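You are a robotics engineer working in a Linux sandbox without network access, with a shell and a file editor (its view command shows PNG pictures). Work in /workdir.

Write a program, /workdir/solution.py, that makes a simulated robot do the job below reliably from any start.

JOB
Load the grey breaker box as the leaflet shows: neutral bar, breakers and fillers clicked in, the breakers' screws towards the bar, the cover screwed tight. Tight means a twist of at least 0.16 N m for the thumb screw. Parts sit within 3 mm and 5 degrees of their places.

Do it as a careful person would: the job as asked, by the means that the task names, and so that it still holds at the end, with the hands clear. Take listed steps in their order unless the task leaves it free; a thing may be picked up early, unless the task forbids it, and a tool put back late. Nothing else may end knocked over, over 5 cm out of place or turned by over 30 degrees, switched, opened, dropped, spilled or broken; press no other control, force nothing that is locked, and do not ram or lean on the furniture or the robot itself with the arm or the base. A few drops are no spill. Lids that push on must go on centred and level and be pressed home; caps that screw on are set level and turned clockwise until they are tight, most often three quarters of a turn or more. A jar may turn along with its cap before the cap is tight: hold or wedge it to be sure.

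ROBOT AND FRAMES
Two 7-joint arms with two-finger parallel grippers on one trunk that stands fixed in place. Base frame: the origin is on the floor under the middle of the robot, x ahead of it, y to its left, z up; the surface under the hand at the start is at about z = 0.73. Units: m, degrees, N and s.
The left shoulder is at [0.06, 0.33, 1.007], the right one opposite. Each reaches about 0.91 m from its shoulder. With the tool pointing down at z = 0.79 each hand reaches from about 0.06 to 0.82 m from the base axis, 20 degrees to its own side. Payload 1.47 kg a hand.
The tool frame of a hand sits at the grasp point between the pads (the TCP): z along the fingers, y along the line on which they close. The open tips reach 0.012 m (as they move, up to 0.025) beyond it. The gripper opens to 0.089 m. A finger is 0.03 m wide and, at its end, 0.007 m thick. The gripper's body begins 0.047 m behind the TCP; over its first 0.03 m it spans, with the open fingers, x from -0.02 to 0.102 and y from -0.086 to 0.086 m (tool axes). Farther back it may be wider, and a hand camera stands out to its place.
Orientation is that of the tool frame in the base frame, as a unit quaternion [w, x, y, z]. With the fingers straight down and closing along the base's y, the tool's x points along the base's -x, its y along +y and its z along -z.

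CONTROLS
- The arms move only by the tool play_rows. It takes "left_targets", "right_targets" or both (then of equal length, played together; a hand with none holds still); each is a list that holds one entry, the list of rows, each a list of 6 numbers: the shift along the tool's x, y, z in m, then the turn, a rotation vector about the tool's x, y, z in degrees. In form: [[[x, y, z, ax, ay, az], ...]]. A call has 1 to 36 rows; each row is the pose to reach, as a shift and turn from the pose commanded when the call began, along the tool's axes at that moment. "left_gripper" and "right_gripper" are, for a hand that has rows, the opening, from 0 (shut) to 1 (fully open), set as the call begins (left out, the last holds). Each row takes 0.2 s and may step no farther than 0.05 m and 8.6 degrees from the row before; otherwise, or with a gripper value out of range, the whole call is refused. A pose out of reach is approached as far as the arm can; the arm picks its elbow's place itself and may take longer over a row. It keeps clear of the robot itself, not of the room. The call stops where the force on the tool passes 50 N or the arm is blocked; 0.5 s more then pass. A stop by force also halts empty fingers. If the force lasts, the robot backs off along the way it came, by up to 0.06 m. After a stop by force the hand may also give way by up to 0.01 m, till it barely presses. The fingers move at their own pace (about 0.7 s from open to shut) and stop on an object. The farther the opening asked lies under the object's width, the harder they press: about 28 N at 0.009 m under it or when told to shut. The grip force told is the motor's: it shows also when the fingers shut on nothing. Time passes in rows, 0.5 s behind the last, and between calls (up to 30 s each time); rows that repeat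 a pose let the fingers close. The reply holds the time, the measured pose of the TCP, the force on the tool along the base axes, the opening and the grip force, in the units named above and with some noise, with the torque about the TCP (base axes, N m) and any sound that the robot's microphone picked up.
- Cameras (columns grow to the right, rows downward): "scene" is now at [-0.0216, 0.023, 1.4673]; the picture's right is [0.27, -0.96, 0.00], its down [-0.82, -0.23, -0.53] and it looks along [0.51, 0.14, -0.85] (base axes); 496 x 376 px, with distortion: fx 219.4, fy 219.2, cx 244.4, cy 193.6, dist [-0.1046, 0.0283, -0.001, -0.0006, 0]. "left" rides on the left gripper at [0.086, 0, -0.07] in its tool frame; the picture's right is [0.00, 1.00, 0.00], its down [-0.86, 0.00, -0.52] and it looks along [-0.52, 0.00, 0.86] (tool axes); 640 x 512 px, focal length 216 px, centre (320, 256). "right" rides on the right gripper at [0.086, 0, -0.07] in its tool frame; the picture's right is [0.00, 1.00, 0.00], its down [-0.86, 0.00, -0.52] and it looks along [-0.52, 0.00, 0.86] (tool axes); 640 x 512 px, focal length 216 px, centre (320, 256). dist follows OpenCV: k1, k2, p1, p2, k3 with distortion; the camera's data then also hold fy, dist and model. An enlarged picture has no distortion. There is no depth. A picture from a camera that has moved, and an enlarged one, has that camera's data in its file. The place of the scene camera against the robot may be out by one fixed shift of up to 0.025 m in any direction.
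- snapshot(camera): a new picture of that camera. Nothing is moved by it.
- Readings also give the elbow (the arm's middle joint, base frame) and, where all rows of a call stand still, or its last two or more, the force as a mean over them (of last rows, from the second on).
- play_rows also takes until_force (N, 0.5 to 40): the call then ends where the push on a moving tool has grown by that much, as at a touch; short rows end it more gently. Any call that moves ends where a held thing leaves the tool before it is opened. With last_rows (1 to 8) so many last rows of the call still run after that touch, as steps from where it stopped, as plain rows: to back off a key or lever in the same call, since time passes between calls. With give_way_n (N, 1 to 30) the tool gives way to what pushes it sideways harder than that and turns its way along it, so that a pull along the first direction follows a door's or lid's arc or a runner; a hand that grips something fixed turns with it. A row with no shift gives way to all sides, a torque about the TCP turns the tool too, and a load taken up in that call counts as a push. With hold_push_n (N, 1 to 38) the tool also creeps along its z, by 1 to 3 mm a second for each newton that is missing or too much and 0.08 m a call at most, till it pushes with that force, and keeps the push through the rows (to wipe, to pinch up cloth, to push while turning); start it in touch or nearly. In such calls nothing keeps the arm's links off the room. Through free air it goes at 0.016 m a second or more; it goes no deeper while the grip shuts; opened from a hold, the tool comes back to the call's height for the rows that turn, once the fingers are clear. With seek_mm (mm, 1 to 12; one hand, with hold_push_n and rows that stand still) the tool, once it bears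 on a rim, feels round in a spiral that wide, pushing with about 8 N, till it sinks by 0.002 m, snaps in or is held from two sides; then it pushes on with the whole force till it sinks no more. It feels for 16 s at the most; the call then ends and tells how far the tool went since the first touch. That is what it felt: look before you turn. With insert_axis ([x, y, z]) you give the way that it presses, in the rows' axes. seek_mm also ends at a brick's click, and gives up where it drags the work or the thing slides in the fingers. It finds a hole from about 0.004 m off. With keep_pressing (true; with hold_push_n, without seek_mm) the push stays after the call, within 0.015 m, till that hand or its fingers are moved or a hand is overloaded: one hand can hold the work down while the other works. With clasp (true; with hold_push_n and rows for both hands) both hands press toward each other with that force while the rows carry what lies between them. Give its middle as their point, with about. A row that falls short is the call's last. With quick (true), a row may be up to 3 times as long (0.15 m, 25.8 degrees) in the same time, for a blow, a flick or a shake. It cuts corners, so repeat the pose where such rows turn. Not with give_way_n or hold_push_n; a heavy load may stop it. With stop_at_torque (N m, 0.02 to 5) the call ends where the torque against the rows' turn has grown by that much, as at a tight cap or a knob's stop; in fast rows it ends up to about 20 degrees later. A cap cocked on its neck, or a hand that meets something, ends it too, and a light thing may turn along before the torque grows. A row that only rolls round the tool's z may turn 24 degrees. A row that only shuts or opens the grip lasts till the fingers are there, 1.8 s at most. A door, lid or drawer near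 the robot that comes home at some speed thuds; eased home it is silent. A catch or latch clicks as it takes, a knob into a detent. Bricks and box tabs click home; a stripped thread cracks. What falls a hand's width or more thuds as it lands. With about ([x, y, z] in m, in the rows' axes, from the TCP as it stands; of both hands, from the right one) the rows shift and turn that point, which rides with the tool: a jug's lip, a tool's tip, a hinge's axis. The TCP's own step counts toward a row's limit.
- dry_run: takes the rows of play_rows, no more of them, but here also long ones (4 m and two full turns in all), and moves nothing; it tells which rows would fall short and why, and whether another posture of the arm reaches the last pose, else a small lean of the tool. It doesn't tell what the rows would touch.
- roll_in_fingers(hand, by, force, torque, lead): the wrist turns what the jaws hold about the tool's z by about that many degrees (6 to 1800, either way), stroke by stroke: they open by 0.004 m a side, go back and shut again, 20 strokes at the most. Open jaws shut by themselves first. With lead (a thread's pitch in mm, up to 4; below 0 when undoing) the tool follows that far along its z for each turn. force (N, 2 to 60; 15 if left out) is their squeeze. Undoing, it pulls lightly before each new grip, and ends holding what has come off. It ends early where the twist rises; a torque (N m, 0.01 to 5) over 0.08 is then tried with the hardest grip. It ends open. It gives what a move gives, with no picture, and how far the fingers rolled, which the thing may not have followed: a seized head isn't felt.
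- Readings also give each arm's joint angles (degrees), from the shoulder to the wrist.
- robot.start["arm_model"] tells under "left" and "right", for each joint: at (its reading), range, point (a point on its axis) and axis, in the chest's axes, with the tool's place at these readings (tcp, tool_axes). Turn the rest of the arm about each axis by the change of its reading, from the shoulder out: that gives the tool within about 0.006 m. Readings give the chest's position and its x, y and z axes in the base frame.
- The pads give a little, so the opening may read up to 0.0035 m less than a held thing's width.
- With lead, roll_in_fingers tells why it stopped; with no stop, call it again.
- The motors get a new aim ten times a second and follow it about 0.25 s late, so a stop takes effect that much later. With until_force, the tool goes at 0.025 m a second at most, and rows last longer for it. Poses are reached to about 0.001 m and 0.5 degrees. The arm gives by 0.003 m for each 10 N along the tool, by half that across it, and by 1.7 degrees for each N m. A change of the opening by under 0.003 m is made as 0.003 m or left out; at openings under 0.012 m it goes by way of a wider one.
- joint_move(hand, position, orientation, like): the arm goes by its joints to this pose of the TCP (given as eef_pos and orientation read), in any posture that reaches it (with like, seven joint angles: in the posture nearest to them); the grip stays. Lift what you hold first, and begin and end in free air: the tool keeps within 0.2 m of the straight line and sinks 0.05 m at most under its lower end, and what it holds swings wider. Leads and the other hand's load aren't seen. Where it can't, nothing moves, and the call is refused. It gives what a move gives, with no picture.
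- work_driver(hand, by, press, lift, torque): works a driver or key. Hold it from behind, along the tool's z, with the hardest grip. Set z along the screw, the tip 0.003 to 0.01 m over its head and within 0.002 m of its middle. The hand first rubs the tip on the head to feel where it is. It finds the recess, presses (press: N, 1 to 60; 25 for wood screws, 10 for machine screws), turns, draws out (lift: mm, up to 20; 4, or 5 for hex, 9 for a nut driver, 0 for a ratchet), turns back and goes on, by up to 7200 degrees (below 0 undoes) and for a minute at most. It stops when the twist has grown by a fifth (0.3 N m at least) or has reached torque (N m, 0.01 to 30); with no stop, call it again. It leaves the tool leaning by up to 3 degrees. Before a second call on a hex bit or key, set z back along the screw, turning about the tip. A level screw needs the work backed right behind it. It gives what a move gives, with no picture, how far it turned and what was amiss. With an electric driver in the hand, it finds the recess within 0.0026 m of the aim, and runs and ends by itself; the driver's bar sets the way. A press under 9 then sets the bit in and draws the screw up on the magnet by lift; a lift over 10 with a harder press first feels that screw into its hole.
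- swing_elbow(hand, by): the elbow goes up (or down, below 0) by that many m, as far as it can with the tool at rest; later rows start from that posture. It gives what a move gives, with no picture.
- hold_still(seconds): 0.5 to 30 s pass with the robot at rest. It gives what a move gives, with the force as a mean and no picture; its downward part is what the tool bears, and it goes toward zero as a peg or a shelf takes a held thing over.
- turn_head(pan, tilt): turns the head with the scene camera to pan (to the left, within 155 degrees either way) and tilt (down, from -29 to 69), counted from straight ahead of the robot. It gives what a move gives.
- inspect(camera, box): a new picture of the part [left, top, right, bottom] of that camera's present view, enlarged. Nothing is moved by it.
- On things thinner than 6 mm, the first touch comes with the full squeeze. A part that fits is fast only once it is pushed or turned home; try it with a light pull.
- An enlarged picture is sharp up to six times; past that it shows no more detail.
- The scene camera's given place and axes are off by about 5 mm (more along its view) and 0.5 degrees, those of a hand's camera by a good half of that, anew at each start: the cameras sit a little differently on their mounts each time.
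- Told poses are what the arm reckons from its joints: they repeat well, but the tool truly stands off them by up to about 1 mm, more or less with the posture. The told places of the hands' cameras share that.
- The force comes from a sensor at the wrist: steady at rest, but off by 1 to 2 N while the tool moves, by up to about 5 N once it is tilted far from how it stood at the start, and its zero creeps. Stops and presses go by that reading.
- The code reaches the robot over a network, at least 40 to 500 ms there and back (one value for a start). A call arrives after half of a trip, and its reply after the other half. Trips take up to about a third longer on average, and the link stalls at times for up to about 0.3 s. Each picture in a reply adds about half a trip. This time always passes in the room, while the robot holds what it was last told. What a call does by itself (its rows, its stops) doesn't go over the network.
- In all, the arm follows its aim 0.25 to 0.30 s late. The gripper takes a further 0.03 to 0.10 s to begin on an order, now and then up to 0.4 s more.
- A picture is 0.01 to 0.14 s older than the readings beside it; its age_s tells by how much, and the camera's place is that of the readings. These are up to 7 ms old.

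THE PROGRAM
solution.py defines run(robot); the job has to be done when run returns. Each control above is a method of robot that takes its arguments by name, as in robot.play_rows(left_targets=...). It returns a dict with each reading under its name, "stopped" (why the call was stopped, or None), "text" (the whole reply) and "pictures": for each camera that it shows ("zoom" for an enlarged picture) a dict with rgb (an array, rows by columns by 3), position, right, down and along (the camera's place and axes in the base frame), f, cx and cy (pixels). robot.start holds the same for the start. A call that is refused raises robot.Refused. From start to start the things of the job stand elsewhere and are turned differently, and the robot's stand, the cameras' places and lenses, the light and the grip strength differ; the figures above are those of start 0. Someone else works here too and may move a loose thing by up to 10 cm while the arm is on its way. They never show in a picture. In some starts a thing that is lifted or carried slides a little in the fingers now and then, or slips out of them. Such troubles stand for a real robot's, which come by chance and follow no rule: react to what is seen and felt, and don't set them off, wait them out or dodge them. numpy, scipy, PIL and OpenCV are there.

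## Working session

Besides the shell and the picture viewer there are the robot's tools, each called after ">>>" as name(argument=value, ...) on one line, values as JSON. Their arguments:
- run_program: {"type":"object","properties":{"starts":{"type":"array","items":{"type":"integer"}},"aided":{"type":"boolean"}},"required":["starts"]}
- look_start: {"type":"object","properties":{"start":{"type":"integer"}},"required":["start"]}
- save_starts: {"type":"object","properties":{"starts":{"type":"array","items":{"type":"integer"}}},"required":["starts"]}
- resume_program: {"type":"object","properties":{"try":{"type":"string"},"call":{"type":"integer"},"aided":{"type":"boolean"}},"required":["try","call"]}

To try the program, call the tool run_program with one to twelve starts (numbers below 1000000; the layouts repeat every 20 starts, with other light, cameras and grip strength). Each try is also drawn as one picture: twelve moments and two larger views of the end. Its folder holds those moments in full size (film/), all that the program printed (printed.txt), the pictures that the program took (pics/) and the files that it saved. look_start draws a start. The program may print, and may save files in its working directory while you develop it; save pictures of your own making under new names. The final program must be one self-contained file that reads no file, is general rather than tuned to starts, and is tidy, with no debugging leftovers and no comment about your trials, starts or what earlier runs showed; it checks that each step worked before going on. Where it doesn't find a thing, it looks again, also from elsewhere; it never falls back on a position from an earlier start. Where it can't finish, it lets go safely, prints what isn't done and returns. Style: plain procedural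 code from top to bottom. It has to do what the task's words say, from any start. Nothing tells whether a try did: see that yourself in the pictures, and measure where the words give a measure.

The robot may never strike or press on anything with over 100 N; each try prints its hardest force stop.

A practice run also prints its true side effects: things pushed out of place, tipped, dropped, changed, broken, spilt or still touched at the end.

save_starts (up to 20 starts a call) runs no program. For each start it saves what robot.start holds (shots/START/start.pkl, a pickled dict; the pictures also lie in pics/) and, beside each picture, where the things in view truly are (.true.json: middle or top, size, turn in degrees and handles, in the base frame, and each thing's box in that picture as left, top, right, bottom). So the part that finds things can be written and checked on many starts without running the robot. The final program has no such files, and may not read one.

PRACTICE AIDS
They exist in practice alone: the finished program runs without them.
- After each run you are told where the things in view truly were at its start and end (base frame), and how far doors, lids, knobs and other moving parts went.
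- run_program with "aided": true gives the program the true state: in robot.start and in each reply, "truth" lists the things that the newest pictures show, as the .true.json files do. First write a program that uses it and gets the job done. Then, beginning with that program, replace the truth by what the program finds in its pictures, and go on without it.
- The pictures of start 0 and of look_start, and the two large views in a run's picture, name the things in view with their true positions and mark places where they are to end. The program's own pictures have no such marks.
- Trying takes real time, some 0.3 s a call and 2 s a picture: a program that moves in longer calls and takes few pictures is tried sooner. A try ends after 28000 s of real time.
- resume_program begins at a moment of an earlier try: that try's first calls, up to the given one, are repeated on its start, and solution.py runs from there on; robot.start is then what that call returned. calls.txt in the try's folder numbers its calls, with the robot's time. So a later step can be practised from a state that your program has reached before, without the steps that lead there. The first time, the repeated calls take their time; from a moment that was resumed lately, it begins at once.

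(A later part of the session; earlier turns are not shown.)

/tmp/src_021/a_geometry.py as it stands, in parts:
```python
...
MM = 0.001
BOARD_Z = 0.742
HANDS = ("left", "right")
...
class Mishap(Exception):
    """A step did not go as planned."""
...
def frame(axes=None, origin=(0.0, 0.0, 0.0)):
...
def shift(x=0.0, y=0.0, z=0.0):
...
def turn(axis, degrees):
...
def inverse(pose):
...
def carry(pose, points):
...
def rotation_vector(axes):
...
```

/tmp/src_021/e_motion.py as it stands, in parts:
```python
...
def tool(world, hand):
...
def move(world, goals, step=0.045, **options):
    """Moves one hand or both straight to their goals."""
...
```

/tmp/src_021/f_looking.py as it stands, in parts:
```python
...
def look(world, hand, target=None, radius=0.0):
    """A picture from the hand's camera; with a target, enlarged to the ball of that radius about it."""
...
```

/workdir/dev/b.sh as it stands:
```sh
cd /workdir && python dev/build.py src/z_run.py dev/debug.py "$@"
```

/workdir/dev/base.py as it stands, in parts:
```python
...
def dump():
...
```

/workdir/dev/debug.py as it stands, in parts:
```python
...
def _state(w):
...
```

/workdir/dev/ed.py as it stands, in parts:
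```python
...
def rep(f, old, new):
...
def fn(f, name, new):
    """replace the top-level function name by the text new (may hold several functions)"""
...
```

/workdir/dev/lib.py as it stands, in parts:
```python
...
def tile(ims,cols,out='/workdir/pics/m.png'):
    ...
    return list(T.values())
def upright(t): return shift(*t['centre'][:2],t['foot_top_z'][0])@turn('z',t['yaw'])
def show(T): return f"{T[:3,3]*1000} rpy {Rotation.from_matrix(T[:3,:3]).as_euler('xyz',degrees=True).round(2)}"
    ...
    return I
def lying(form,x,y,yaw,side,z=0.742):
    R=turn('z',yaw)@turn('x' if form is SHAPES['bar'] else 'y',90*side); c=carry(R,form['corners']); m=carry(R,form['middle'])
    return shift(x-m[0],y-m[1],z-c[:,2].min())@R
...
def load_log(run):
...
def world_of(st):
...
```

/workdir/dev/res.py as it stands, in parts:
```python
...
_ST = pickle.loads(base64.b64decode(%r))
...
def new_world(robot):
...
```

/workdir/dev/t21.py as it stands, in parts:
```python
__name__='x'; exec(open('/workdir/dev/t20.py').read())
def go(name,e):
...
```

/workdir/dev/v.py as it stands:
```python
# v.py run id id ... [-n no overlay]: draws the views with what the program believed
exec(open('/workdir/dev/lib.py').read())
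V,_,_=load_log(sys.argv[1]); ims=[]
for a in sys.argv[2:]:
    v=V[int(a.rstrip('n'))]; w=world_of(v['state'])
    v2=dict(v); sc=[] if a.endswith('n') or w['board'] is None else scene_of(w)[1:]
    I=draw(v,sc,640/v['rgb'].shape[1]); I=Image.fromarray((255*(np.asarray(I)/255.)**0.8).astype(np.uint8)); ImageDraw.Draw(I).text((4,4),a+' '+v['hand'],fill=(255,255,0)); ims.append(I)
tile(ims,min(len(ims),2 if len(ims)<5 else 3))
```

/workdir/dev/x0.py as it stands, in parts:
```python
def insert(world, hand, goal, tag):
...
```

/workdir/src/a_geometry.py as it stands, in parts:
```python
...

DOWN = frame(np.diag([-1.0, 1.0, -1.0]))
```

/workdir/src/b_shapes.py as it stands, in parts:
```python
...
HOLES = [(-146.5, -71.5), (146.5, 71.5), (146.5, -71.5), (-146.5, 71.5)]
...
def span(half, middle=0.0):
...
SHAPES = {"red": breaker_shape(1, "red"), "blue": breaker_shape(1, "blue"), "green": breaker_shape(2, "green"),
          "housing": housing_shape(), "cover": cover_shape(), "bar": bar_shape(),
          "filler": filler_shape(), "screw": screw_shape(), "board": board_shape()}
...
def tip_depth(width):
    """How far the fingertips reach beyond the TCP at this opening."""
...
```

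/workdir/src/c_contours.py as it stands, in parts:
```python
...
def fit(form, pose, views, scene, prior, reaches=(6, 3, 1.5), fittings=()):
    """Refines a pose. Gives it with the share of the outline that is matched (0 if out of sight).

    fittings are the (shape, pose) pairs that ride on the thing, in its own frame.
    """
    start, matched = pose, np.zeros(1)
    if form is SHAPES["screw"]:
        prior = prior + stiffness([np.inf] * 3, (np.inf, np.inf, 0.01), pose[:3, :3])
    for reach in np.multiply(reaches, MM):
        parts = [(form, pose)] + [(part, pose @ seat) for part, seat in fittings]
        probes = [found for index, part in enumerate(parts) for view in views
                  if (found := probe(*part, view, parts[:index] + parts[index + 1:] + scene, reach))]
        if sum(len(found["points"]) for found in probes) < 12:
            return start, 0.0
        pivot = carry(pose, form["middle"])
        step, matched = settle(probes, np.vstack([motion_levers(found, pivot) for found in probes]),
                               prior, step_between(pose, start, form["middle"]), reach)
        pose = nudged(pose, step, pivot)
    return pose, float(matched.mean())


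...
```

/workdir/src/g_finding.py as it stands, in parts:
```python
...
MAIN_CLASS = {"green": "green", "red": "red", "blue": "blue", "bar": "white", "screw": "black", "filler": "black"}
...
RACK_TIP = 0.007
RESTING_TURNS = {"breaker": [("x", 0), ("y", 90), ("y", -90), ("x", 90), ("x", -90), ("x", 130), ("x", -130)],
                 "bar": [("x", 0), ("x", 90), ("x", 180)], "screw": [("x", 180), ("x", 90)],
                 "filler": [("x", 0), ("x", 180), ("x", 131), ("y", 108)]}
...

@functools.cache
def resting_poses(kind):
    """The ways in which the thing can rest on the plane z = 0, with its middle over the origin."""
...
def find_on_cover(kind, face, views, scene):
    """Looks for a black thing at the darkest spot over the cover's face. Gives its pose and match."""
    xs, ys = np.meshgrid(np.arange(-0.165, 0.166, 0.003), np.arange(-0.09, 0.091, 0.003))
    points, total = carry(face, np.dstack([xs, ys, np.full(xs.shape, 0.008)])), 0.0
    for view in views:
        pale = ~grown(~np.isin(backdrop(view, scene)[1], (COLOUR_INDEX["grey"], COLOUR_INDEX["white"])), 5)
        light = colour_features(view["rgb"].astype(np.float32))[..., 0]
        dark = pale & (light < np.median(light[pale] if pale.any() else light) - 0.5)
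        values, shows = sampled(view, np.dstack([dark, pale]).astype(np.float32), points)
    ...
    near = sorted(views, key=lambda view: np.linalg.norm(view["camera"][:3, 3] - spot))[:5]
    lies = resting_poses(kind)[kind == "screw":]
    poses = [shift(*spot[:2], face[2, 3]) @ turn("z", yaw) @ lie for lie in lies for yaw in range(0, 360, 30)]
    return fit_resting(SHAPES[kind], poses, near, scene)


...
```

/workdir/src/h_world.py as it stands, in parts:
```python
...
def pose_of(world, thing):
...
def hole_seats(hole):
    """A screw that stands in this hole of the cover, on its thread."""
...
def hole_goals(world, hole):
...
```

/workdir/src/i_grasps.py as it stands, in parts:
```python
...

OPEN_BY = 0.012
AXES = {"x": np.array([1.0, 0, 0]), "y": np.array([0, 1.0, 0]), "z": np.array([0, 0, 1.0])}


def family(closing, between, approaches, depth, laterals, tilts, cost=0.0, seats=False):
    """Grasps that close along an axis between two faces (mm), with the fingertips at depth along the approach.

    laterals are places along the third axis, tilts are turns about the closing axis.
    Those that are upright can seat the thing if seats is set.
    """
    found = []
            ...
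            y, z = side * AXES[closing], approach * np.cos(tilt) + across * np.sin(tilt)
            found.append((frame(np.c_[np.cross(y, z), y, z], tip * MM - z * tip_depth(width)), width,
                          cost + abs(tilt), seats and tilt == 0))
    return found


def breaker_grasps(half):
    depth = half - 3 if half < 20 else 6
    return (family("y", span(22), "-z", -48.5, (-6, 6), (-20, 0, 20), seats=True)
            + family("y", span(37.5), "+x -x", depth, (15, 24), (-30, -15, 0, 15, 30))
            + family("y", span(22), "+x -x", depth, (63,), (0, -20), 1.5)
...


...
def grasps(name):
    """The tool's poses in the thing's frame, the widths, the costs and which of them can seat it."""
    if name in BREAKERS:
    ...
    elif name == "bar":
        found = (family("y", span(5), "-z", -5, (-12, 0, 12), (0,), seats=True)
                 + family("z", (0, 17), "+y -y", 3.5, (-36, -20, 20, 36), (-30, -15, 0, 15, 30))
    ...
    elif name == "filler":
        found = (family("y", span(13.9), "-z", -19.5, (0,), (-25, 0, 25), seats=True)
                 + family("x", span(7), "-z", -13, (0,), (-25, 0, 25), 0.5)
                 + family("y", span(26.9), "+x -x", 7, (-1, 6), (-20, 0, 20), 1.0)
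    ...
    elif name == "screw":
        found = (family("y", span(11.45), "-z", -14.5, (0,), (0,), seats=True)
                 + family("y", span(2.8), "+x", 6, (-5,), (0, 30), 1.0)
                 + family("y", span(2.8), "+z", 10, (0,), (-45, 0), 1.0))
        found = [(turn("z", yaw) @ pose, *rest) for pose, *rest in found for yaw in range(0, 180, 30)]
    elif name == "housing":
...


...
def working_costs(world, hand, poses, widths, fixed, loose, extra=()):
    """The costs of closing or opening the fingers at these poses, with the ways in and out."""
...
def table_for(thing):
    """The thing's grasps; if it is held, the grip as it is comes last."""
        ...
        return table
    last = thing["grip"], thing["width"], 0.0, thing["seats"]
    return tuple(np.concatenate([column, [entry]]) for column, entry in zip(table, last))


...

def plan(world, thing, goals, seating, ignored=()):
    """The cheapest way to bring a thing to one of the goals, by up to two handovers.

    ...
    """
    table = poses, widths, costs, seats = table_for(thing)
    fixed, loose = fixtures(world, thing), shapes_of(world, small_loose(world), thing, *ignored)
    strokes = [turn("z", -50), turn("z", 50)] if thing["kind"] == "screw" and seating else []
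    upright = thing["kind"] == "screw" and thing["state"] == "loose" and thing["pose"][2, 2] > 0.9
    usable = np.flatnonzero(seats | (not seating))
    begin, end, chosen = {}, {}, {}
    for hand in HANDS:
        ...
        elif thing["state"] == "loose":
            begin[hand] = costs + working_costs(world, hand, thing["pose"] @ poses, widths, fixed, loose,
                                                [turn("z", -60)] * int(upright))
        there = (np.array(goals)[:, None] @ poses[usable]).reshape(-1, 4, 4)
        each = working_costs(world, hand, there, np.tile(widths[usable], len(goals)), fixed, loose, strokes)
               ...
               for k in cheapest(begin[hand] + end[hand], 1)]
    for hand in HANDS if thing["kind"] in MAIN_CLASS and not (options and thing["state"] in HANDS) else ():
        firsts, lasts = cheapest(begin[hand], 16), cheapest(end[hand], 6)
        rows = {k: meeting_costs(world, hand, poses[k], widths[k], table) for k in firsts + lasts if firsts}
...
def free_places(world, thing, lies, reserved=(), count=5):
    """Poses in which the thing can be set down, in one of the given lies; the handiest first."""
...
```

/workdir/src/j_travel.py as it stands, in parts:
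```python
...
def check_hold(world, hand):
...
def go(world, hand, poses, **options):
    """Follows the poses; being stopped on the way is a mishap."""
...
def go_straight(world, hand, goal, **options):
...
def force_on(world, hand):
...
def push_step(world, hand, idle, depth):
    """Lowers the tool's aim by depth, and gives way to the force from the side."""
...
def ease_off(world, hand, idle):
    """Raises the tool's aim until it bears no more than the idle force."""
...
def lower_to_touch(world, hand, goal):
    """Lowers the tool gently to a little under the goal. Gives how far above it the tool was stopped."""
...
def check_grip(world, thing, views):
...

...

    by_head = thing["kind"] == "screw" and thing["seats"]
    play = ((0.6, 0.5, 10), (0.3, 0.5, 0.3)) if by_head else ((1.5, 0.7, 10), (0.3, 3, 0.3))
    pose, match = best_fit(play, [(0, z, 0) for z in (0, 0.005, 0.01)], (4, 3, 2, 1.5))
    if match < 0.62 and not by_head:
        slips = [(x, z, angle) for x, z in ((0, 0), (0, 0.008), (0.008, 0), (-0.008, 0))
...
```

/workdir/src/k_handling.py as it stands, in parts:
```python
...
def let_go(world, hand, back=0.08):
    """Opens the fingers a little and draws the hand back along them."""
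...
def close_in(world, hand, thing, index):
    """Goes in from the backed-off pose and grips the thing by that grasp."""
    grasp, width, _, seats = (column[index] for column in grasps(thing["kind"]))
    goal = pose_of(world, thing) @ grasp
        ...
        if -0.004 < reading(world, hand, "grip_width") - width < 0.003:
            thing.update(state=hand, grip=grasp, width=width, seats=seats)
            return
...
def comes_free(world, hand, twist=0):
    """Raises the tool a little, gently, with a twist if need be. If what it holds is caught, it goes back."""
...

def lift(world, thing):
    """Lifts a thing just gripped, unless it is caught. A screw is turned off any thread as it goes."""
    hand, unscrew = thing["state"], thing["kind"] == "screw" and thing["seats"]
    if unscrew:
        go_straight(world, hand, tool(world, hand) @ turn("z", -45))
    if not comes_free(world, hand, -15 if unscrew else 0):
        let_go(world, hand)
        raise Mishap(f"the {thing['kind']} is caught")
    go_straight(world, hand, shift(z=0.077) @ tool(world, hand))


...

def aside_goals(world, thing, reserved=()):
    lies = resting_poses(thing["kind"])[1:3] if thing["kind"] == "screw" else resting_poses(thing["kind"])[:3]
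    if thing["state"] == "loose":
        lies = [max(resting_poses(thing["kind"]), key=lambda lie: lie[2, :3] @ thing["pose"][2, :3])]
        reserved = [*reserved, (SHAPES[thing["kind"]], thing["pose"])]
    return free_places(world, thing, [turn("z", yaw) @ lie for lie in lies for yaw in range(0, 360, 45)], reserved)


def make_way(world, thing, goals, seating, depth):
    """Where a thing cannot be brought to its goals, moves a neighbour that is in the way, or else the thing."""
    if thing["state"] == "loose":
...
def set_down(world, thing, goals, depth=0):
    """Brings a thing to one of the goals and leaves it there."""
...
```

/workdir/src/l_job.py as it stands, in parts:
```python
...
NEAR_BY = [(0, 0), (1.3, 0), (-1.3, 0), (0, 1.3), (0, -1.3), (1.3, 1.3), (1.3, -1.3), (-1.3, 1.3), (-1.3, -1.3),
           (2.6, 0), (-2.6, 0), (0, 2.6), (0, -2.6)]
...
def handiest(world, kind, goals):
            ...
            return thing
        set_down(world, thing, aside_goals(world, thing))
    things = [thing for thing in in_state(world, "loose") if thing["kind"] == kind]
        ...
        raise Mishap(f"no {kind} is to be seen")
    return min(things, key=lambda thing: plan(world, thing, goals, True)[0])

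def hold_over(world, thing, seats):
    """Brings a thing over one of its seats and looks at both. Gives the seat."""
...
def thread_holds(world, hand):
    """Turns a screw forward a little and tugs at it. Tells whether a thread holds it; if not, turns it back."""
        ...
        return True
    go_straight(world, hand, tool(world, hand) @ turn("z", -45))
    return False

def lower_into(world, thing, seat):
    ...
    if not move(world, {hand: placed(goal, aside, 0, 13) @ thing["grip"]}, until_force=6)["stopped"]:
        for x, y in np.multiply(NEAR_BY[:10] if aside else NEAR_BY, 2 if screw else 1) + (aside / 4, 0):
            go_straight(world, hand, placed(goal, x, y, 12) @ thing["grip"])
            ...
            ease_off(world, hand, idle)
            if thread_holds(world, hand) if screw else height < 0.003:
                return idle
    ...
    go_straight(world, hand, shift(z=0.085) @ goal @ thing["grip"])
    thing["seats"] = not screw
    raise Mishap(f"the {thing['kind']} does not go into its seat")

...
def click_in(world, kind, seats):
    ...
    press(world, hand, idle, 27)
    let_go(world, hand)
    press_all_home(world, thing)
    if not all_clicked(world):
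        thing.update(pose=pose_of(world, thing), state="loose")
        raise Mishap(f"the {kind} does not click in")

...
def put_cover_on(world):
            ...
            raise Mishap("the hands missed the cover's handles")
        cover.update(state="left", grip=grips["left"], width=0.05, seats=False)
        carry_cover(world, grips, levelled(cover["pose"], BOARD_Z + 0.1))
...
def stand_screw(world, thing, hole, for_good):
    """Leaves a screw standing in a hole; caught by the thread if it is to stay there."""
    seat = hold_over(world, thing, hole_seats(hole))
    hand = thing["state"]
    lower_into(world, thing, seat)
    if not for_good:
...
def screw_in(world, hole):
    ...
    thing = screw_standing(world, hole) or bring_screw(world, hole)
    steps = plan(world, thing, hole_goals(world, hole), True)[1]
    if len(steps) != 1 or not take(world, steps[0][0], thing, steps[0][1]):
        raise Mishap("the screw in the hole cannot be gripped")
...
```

View /workdir/pics/m.png

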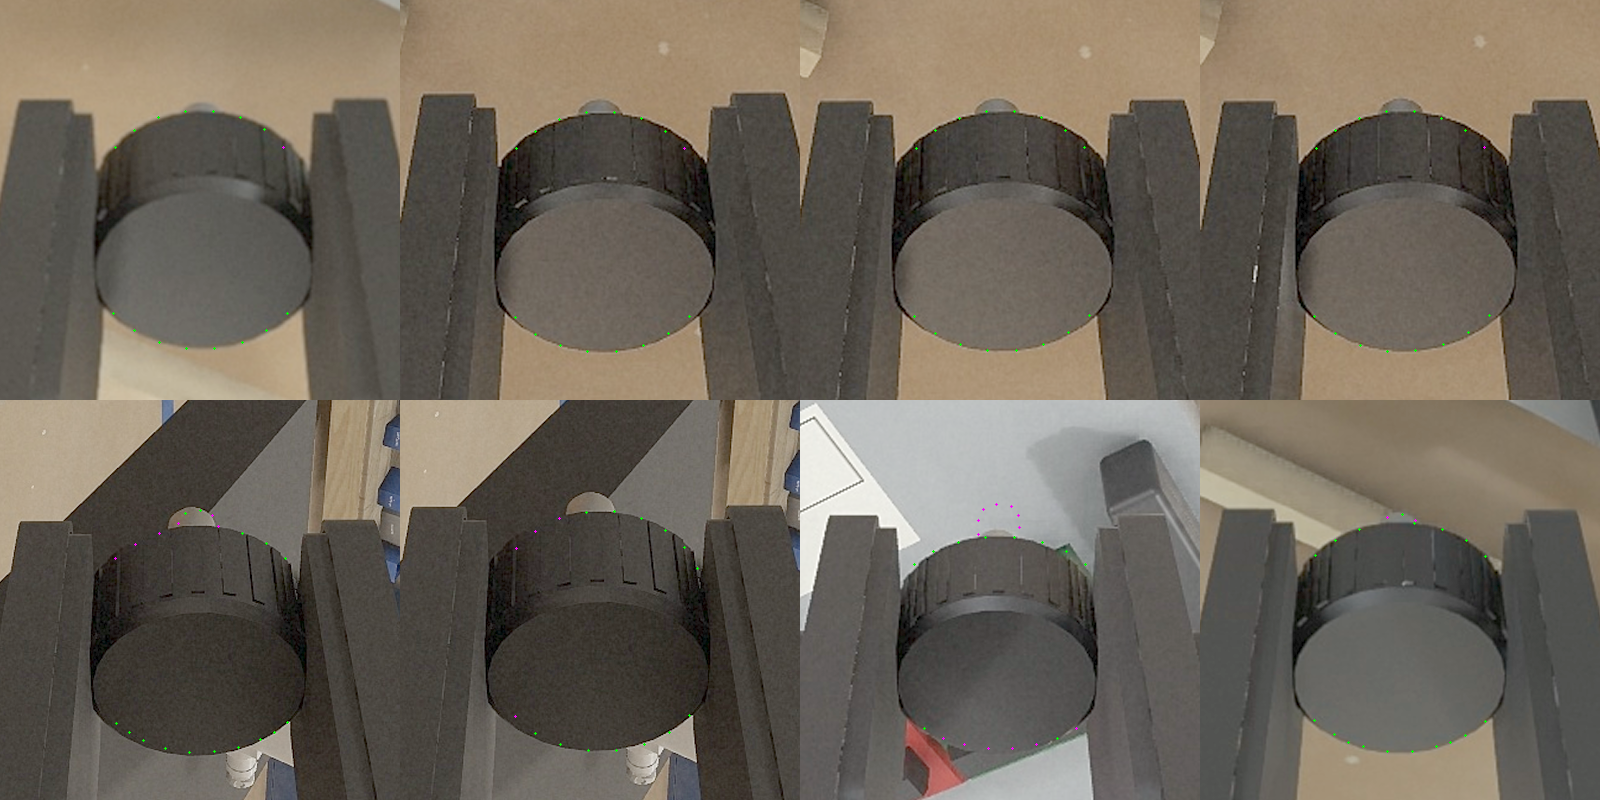

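```bash
cd /workdir; sed -n '568,573p' runs/023_start56/calls.txt | cut -c1-150; cat > dev/x8.py <<'E'

def run(robot):
    class S:
        Refused = robot.Refused; start = dict(_ST['readings'], pictures={h: {'f': _ST['focus'][h]} for h in HANDS})
        def __getattr__(self, n): return getattr(robot, n)
    world = new_world(robot); world['readings'].update(robot.start); hand = 'left'
    G = tool(world, hand); idle = np.array([0.4, 0.2, -0.6]); tip = shift(z=0.040)
    def say(tag):
        d = inverse(G) @ tool(world, hand); print(tag, (d[:3, 3] * 1000).round(1).tolist(), np.degrees(rotation_vector(d[:3, :3])).round(1).tolist(), (G[:3, :3].T @ (force_on(world, hand) - idle)).round(1).tolist())
    def down():
        go_straight(world, hand, shift(z=0.008) @ G); lower_to_touch(world, hand, G); say('touch'); ease_off(world, hand, idle)
    def test(tag):
        held = thread_holds(world, hand); say(tag + ' held %s' % held)
        if held:
            go_straight(world, hand, tool(world, hand) @ turn("z", -90)); print('free', comes_free(world, hand, -15))
        down()
    say('start'); look(world, hand, carry(G, (0, 0, 0.02)), 0.03)
    test('plain')
    for _ in range(3): push_step(world, hand, idle, 0.002)
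    say('pushed'); ease_off(world, hand, idle); test('push')
    for a in (60, -60): go_straight(world, hand, G @ turn('z', a)); say('turned')
    go_straight(world, hand, G); test('turn')
    for axis, a in (('y', 4), ('y', -4), ('x', 4), ('x', -4)):
        go_straight(world, hand, G @ tip @ turn(axis, a) @ inverse(tip)); say('rock %s %s' % (axis, a)); go_straight(world, hand, G); test('rock')
    look(world, hand, carry(G, (0, 0, 0.02)), 0.03)
    pickle.dump((_V, None, _state(world)), open('log.pkl', 'wb'))
E
python dev/res.py 021_start56 10 dev/x8.py
```

```text
568 1025.8 s play_rows
569 1028.4 s play_rows
570 1029.9 s play_rows
571 1032.3 s play_rows
572 1034.8 s play_rows
573 1037.5 s play_rows
2114 lines
screw_in call 445
```

>>> resume_program(try="023_start56", call=571)

```text
start 56: the program ran to its end; ended at 1148 s after 51 calls; force stops 0; side effects: none; picture: runs/025_start56/film.png
truly, at the start (base frame, m): breaker housing middle [0.597, -0.067, 0.773], turned -90.0 degrees; breaker cover middle [0.596, 0.293, 0.77], turned -90.0 degrees; neutral bar middle [0.411, 0.315, 0.747], turned 32.0 degrees; double breaker middle [0.382, 0.169, 0.767], turned 170.0 degrees; twenty amp breaker middle [0.46, -0.031, 0.754], turned 84.0 degrees; fifteen amp breaker middle [0.422, 0.088, 0.778], turned -90.0 degrees; twenty amp breaker middle [0.503, -0.388, 0.754], turned 11.0 degrees; twenty amp breaker middle [0.462, 0.152, 0.754], turned 157.0 degrees; fifteen amp breaker middle [0.359, -0.049, 0.754], turned 50.0 degrees; fifteen amp breaker middle [0.422, 0.028, 0.778], turned -90.0 degrees; filler plate middle [0.481, -0.269, 0.755], turned -104.0 degrees; filler plate middle [0.395, -0.351, 0.755], turned 26.0 degrees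; thumb screw middle [0.577, -0.296, 0.761], turned -90.0 degrees; thumb screw middle [0.629, -0.295, 0.761], turned -90.0 degrees; thumb screw middle [0.577, -0.348, 0.761], turned -90.0 degrees; thumb screw middle [0.629, -0.347, 0.761], turned -90.0 degrees
truly, at the end (base frame, m): breaker housing middle [0.598, -0.067, 0.773], turned -90.0 degrees; breaker cover middle [0.599, -0.068, 0.812], turned -90.0 degrees; double breaker middle [0.613, 0.034, 0.791], turned -90.0 degrees; twenty amp breaker middle [0.614, -0.105, 0.791], turned -90.0 degrees; fifteen amp breaker middle [0.613, -0.029, 0.791], turned -90.0 degrees; twenty amp breaker middle [0.613, -0.004, 0.791], turned -89.0 degrees; twenty amp breaker middle [0.613, -0.055, 0.791], turned -90.0 degrees; fifteen amp breaker middle [0.614, -0.156, 0.791], turned -90.0 degrees; fifteen amp breaker middle [0.614, -0.131, 0.791], turned -90.0 degrees; filler plate middle [0.481, -0.269, 0.755], turned -104.0 degrees; filler plate middle [0.395, -0.351, 0.755], turned 26.0 degrees; thumb screw middle [0.414, 0.015, 0.751], turned 134.0 degrees; thumb screw middle [0.629, -0.296, 0.761], turned -90.0 degrees; thumb screw middle [0.577, -0.348, 0.761], turned -90.0 degrees; thumb screw middle [0.629, -0.348, 0.761], turned -90.0 degrees; panel kit board middle [0.522, 0.038, 0.746], turned -90.0 degrees
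start [-0.0, 0.0, 0.0] [0.0, 0.0, 0.0] [-0.3, 0.2, -0.2]
plain held False [-0.7, 0.1, -7.9] [-0.2, 0.1, -0.1] [0.1, 0.0, -0.1]
touch [0.6, -0.0, 4.7] [0.4, -0.2, 0.5] [0.0, -0.1, -0.1]
pushed [1.2, -0.2, 10.7] [0.4, -0.2, 0.5] [-0.0, -0.0, -0.2]
push held False [1.1, -0.1, 2.7] [0.3, -0.3, 0.4] [0.0, 0.1, 0.1]
touch [-0.3, 0.0, 4.6] [0.1, 0.1, -0.2] [0.2, 0.2, -0.4]
turned [0.0, -0.4, 0.0] [-0.2, -0.1, 60.1] [0.1, -0.3, -0.4]
turned [0.6, 0.3, 0.3] [-0.2, 0.1, -59.8] [0.1, 0.0, -0.3]
turn held False [-0.5, -0.4, -8.5] [0.3, -0.2, -0.2] [0.4, -0.2, -0.4]
touch [-0.3, 0.4, 5.0] [0.1, -0.2, -0.0] [0.1, 0.2, -0.5]
rock y 4 [-3.0, -0.9, -0.5] [0.3, 3.8, 0.4] [-0.0, -0.1, -0.3]
rock held False [0.2, 0.4, -7.8] [-0.3, 0.3, -0.3] [0.2, 0.2, -0.4]
touch [-0.3, -0.4, 4.3] [0.0, -0.2, 0.4] [-0.0, -0.0, -0.5]
rock y -4 [2.9, -0.4, 0.6] [-0.2, -3.5, -0.3] [0.0, -0.1, -0.3]
rock held False [-0.5, 0.8, -8.3] [0.1, -0.3, 0.1] [0.2, 0.2, -0.3]
touch [0.5, 0.0, 5.4] [-0.2, 0.1, 0.1] [0.0, -0.1, -0.2]
rock x 4 [-0.1, 3.0, -0.5] [4.2, 0.1, 0.0] [0.2, -0.1, -0.3]
rock held False [0.0, -0.1, -7.2] [-0.1, 0.3, 0.1] [0.0, -0.2, -0.6]
touch [0.2, -0.1, 4.9] [0.1, -0.2, -0.0] [0.5, -0.1, -0.5]
rock x -4 [0.2, -2.5, -0.3] [-4.1, 0.4, 0.2] [0.2, -0.2, -0.1]
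rock held False [-0.5, -0.8, -7.5] [0.2, 0.0, 0.1] [0.3, 0.1, -0.4]
touch [0.2, -0.0, 5.3] [-0.4, -0.2, 0.1] [0.2, 0.1, -0.4]
```

```bash
cd /workdir; head -8 runs/025_start56/debug.txt | cut -c1-150; ls runs/025_start56/pics | head; python dev/v.py 025_start56 0 1
```

```text
1037.6       #447 play l [526.0, 80.7, 842.5] F[0.3, 0.1, -0.5] w0.0 q[7, 22, 23, 112, -12, 48, -69]   
1040.3       #448 play l [526.0, 81.0, 850.6] F[0.2, 0.4, -0.5] w0.0 q[6, 21, 24, 112, -11, 49, -69]   
1043.0       #449 play l [526.1, 81.2, 850.4] F[0.4, 0.1, -0.5] w0.0 q[12, 20, 17, 112, -8, 49, -27]   
1044.5       #450 play l [526.1, 81.2, 850.4] F[0.6, 0.1, -0.4] w0.0 q[12, 20, 17, 112, -8, 49, -27]   
1047.4       #451 play l [526.8, 80.2, 837.8] F[0.5, 0.2, -0.5] w0.0 q[13, 21, 16, 113, -9, 47, -26]   
1048.8       #452 play l [526.8, 80.0, 835.6] F[0.7, 0.1, -0.3] w0.0 q[13, 22, 16, 113, -9, 47, -26]   
1050.1       #453 play l [527.0, 80.0, 833.8] F[0.5, 0.1, -0.7] w0.0 q[13, 22, 16, 113, -9, 47, -26]   
1051.4       #454 play l [527.3, 79.8, 831.8] F[0.4, 0.2, -0.4] w0.0 q[13, 22, 16, 113, -9, 47, -26]   
626_zoom.json
626_zoom.png
678_zoom.json
678_zoom.png
```

View /workdir/pics/m.png

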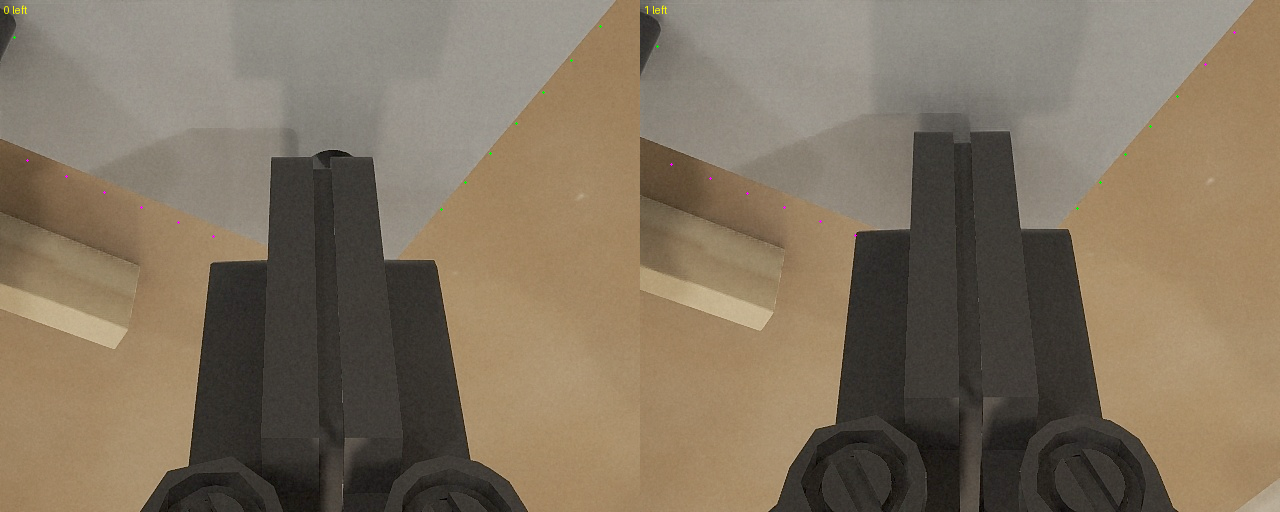

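```bash
cd /workdir; python - <<'E'
import sys,re; sys.path.insert(0,'/workdir/dev')
from ed import *
G,C,J,K,L,I,H='g_finding.py','c_contours.py','j_travel.py','k_handling.py','l_job.py','i_grasps.py','h_world.py'
rep(C,'    if form is SHAPES["screw"]:\n','    if form is SHAPES["screw"] and upright(pose):\n')
rep('a_geometry.py','''DOWN = frame(''','''def upright(pose):
    """Whether the pose's z axis stands about plumb, either way up."""
    return abs(pose[2, 2]) > 0.9


DOWN = frame(''')
rep(G,'"screw": [("x", 180), ("x", 90)]','"screw": [("x", 55), ("x", 90), ("x", 180)]')
s=open('src/'+G).read()
a=s.index('@functools.cache\ndef resting_poses'); b=s.index('@functools.cache\ndef stencil')
s=s[:a]+'''def lying(kind, axis, degrees):
    """The thing, turned about an axis, on the plane z = 0 with its middle over the origin."""
    pose = turn(axis, degrees) @ shift(*-SHAPES[kind]["middle"])
    return shift(z=-carry(pose, SHAPES[kind]["corners"])[:, 2].min()) @ pose


@functools.cache
def resting_poses(kind):
    """The ways in which the thing can rest; the last for a screw is standing in the rack."""
    poses = [lying(kind, *lie) for lie in RESTING_TURNS.get(kind, RESTING_TURNS["breaker"])]
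    return poses + [shift(z=RACK_TIP)] if kind == "screw" else poses


'''+s[b:]
s=s.replace('''    lies = resting_poses(kind)[kind == "screw":]
    poses = [shift(*spot[:2], face[2, 3]) @ turn("z", yaw) @ lie for lie in lies for yaw in range(0, 360, 30)]
''','''    poses = [shift(*spot[:2], face[2, 3]) @ turn("z", yaw) @ lying(kind, *lie)
             for lie in RESTING_TURNS[kind] for yaw in range(0, 360, 30)]
''')
open('src/'+G,'w').write(s)

rep(I,'OPEN_BY = 0.012\n','OPEN_BY = 0.012\nCARRY, SEAT, TURN = range(3)\n')
rep(I,'cost=0.0, seats=False):','cost=0.0, use=CARRY):')
rep(I,'    Those that are upright can seat the thing if seats is set.\n','    use tells what they are good for: to carry the thing, also to seat it, or also to screw it in.\n')
rep(I,'''            found.append((frame(np.c_[np.cross(y, z), y, z], tip * MM - z * tip_depth(width)), width,
                          cost + abs(tilt), seats and tilt == 0))''','''            pose = frame(np.c_[np.cross(y, z), y, z], tip * MM - z * tip_depth(width))
            found.append((pose, width, cost + abs(tilt), use))''')
rep(I,'''(family("y", span(22), "-z", -48.5, (-6, 6), (-20, 0, 20), seats=True)
''','''(family("y", span(22), "-z", -48.5, (-6, 6), (0,), use=SEAT)
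            + family("y", span(22), "-z", -48.5, (-6, 6), (-20, 20))
''')
rep(I,'(-12, 0, 12), (0,), seats=True)','(-12, 0, 12), (0,), use=SEAT)')
rep(I,'''(family("y", span(13.9), "-z", -19.5, (0,), (-25, 0, 25), seats=True)
''','''(family("y", span(13.9), "-z", -19.5, (0,), (0,), use=SEAT)
                 + family("y", span(13.9), "-z", -19.5, (0,), (-25, 25))
''')
rep(I,'''        found = (family("y", span(11.45), "-z", -14.5, (0,), (0,), seats=True)
                 + family("y", span(2.8), "+x", 6, (-5,), (0, 30), 1.0)
                 + family("y", span(2.8), "+z", 10, (0,), (-45, 0), 1.0))
''','''        head = "y", span(11.45)
        found = (family(*head, "-z", -14.5, (0,), (0,), use=TURN) + family(*head, "-z", -8, (0,), (-27, 27), 4.0, SEAT)
                 + family(*head, "+x -x", 9.4, (18.7,), (-20,))
                 + family(*head, "+z", 23, (7,), (30,)) + family(*head, "+z", 23, (-7,), (-30,)))
''')
rep(I,'the widths, the costs and which of them can seat it.','the widths, the costs and what they are good for.')
rep(I,'0.0, thing["seats"]','0.0, thing["use"]')
rep(I,'def plan(world, thing, goals, seating, ignored=()):','''def twists(poses, *angles):
    """The tool's steps that turn a screw clockwise about its axis, for each of its grasps."""
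    return [inverse(poses) @ turn("z", -angle) @ poses for angle in angles]


def plan(world, thing, goals, use, ignored=()):''')
rep(I,'table = poses, widths, costs, seats = table_for(thing)','table = poses, widths, costs, uses = table_for(thing)')
rep(I,'''    strokes = [turn("z", -50), turn("z", 50)] if thing["kind"] == "screw" and seating else []
    upright = thing["kind"] == "screw" and thing["state"] == "loose" and thing["pose"][2, 2] > 0.9
    usable = np.flatnonzero(seats | (not seating))
''','''    usable, screw = np.flatnonzero(uses >= use), thing["kind"] == "screw"
    strokes = twists(np.tile(poses[usable], (len(goals), 1, 1)), 50, -50) if screw and use > CARRY else []
''')
rep(I,'''            begin[hand] = costs + working_costs(world, hand, thing["pose"] @ poses, widths, fixed, loose,
                                                [turn("z", -60)] * int(upright))
''','''            undoing = twists(poses, -60) if screw and thing["pose"][2, 2] > 0.9 and use < TURN else []
            begin[hand] = costs + working_costs(world, hand, thing["pose"] @ poses, widths, fixed, loose, undoing)
''')
rep(I,'''    for hand in HANDS if thing["kind"] in MAIN_CLASS and not (options and thing["state"] in HANDS) else ():
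''','''    passable = thing["kind"] in MAIN_CLASS and not screw and not (options and thing["state"] in HANDS)
    for hand in HANDS if passable else ():
''')
rep(J,'''    by_head = thing["kind"] == "screw" and thing["seats"]
    play = ((0.6, 0.5, 10), (0.3, 0.5, 0.3)) if by_head else''','''    screw = thing["kind"] == "screw"
    play = ((0.6, 0.5, 10), (0.3, 0.5, 0.3)) if screw else''')
rep(J,'not by_head','not screw')
rep(K,'grasp, width, _, seats = ','grasp, width, _, use = ')
rep(K,'width=width, seats=seats)','width=width, use=use)')
fn(K,'comes_free','''def twist(world, thing, degrees):
    """Turns a held screw clockwise about its axis."""
    start = tool(world, thing["state"])
    go(world, thing["state"], [start @ step for step in twists(thing["grip"], *np.linspace(0, degrees, 8)[1:])])


def comes_free(world, thing, degrees=0):
    """Raises a held thing a little, gently, with a twist if need be. If it is caught, the tool goes back."""
    hand, start = thing["state"], tool(world, thing["state"])
    raised = shift(z=0.008) @ start @ twists(thing["grip"], degrees)[0]
    stopped = move(world, {hand: raised}, step=0.001, rest=1, until_force=6)["stopped"]
    check_hold(world, hand)
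    if stopped:
        move(world, {hand: shift(z=start[2, 3] - tool(world, hand)[2, 3]) @ tool(world, hand)})
    return not stopped
''')
fn(K,'lift','''def lift(world, thing):
    """Lifts a thing just gripped, unless it is caught. A standing screw is turned off any thread as it goes."""
    hand, standing = thing["state"], thing["kind"] == "screw" and thing["pose"][2, 2] > 0.9
    if standing:
        twist(world, thing, -45)
    if not comes_free(world, thing, -15 if standing else 0):
        let_go(world, hand)
        raise Mishap(f"the {thing['kind']} is caught")
    go_straight(world, hand, shift(z=0.077) @ tool(world, hand))
''')
fn(K,'aside_goals','''def aside_goals(world, thing, reserved=()):
    """Free places for a thing, as it lies. A screw is tipped toward lying on its tip and its head's rim."""
    kind, up, lies = thing["kind"], pose_of(world, thing)[2, :3], resting_poses(thing["kind"])[:3]
    if thing["state"] == "loose":
        lies = [max(resting_poses(kind), key=lambda lie: lie[2, :3] @ up)]
        reserved = [*reserved, (SHAPES[kind], thing["pose"])]
    if kind == "screw":
        lies = [lying(kind, "x", degrees) for degrees in ((55, 35) if up[2] > -0.3 else (110,))]
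    return free_places(world, thing, [turn("z", yaw) @ lie for lie in lies for yaw in range(0, 360, 45)], reserved)
''')
rep(K,'''    let_go(world, hand)
    thing["pose"] = goal''','''    let_go(world, hand)
    thing["pose"] = goal
    if thing["kind"] == "screw":
        thing["state"] = "lost"
        raise Mishap("the screw had to be laid down")''')
fn(L,'thread_holds','''def thread_holds(world, thing):
    """Turns a screw forward a little and tugs at it. Tells whether a thread holds it; if not, turns it back."""
    twist(world, thing, 45)
    if not comes_free(world, thing):
        return True
    twist(world, thing, -45)
    return False
''')
rep(L,'np.multiply(NEAR_BY[:10] if aside else NEAR_BY, 2 if screw else 1)','np.multiply(NEAR_BY[:10] if aside or screw else NEAR_BY, 2 if screw else 1)')
rep(L,'if thread_holds(world, hand) if','if thread_holds(world, thing) if')
rep(L,'''    thing["seats"] = not screw
''','''    if screw and world["mishaps"] % 2:
        set_down(world, thing, aside_goals(world, thing))
''')
rep(L,'''        go_straight(world, hand, tool(world, hand) @ turn("z", -45))
    let_go(world, hand)''','''        twist(world, thing, -45)
    let_go(world, thing["state"])''')
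rep(L,'''    seat = hold_over(world, thing, hole_seats(hole))
    hand = thing["state"]
''','''    seat = hold_over(world, thing, hole_seats(hole))
''')
rep(L,'''    steps = plan(world, thing, hole_goals(world, hole), True)[1]
    if len(steps) != 1 or not take''','''    steps = plan(world, thing, [thing["pose"]], TURN)[1]
    if not steps or not take''')
rep(L,'width=0.05, seats=False','width=0.05, use=CARRY')
rep(L,'key=lambda thing: plan(world, thing, goals, True)[0])','key=lambda thing: (plan(world, thing, goals, SEAT)[0], thing["pose"][2, 2]))')
for f in (K,L):
    s=open('src/'+f).read().replace('seating','use')
    s=re.sub(r'((?:plan|fetch)\(world, [^\n]*?), True\)',r'\1, SEAT)',s); s=re.sub(r'((?:plan|fetch)\(world, [^\n]*?), False([,)])',r'\1, CARRY\2',s)
    open('src/'+f,'w').write(s)
E
grep -n "SEAT)\|CARRY\|True)\|False)" src/k_handling.py src/l_job.py | cut -c1-170
sed -i 's/^def lying(form/def old_lying(form/; s/^def upright(t)/def upright_t(t)/' dev/lib.py
cat > dev/t24.py <<'E'
from lib import *
V,marks,final=load_log('021_start56')
st=marks[10][2]
for deg in (55,90,180):
  for spot,yaw in (((0.45,-0.2,BOARD_Z),20),((0.42,0.25,BOARD_Z),130),((0.56,-0.1,0.807),250)):
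    w=world_of(st); t=[t for t in w['things'] if t['kind']=='screw'][0]
    t['pose']=shift(*spot)@turn('z',yaw)@lying('screw','x',deg); t0=time.time()
    r=[plan(w,t,hole_goals(w,h),SEAT)[:2] for h in HOLES]; t1=time.time()
    a=plan(w,t,aside_goals(w,t),CARRY)
    print(deg,spot,[(round(c,1),[(h[0],int(k)) for h,k in s]) for c,s in r],'aside',round(a[0],1),a[1],a[2] is not None and round(np.degrees(np.arccos(a[2][2,2]))),'%.1fs %.1fs'%((t1-t0)/4,time.time()-t1))
w=world_of(st); t=[t for t in w['things'] if t['kind']=='screw'][0]
print([plan(w,t,hole_goals(w,h),SEAT)[:2] for h in HOLES])
E
cd dev; python t24.py
```

```text
src/k_handling.py:147:                    if plan(world, other, aside_goals(world, other), CARRY)[1]:
src/k_handling.py:156:    goal = fetch(world, thing, goals, CARRY, depth)
src/l_job.py:30:    return min(things, key=lambda thing: (plan(world, thing, goals, SEAT)[0], thing["pose"][2, 2]))
src/l_job.py:36:        goal = fetch(world, thing, [world["housing"]["pose"] @ seat for seat in seats], SEAT)
src/l_job.py:42:        if len(plan(world, thing, [world["housing"]["pose"] @ seat], SEAT)[1]) == 1:
src/l_job.py:151:    steps = plan(world, housing, [goal], CARRY)[1]
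src/l_job.py:212:        cover.update(state="left", grip=grips["left"], width=0.05, use=CARRY)
src/l_job.py:214:        carry_cover(world, grips, shift(z=0.044) @ housing["pose"] @ COVER_SEAT)
src/l_job.py:226:                cover.update(state="seated", seat=COVER_SEAT)
src/l_job.py:258:    if free and not plan(world, thing, hole_goals(world, hole), SEAT)[1]:
src/l_job.py:261:        stand_screw(world, thing, relay, False)
src/l_job.py:262:    stand_screw(world, thing, hole, True)
55 (0.45, -0.2, 0.742) [(inf, []), (inf, []), (inf, []), (inf, [])] aside 2.3 [('left', np.int64(51))] 55 0.4s 1.2s
55 (0.42, 0.25, 0.742) [(np.float64(6.9), [('l', 15)]), (inf, []), (np.float64(7.4), [('l', 15)]), (np.float64(6.9), [('l', 15)])] aside 1.2 [('left', np.int64(51))] 55 0.4s 1.2s
55 (0.56, -0.1, 0.807) [(np.float64(7.4), [('l', 21)]), (np.float64(7.7), [('r', 15)]), (np.float64(7.1), [('r', 21)]), (np.float64(8.3), [('r', 15)])] aside 1.5 [('right', np.int64(57))] 55 0.4s 1.1s
90 (0.45, -0.2, 0.742) [(inf, []), (inf, []), (inf, []), (inf, [])] aside inf [] False 0.3s 1.1s
90 (0.42, 0.25, 0.742) [(inf, []), (inf, []), (inf, []), (inf, [])] aside 2.9 [('left', np.int64(51))] 55 0.4s 1.1s
90 (0.56, -0.1, 0.807) [(inf, []), (inf, []), (inf, []), (inf, [])] aside 3.1 [('right', np.int64(57))] 55 0.4s 1.1s
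180 (0.45, -0.2, 0.742) [(inf, []), (inf, []), (inf, []), (inf, [])] aside inf [] False 0.4s 0.3s
180 (0.42, 0.25, 0.742) [(inf, []), (inf, []), (inf, []), (inf, [])] aside inf [] False 0.4s 0.3s
180 (0.56, -0.1, 0.807) [(inf, []), (inf, []), (inf, []), (inf, [])] aside inf [] False 0.4s 0.3s
[(np.float64(2.654565988137576), [('right', np.int64(10))]), (np.float64(2.6277869907107942), [('right', np.int64(10))]), (np.float64(2.4097571805208053), [('right', np.int64(10))]), (inf, [])]
```

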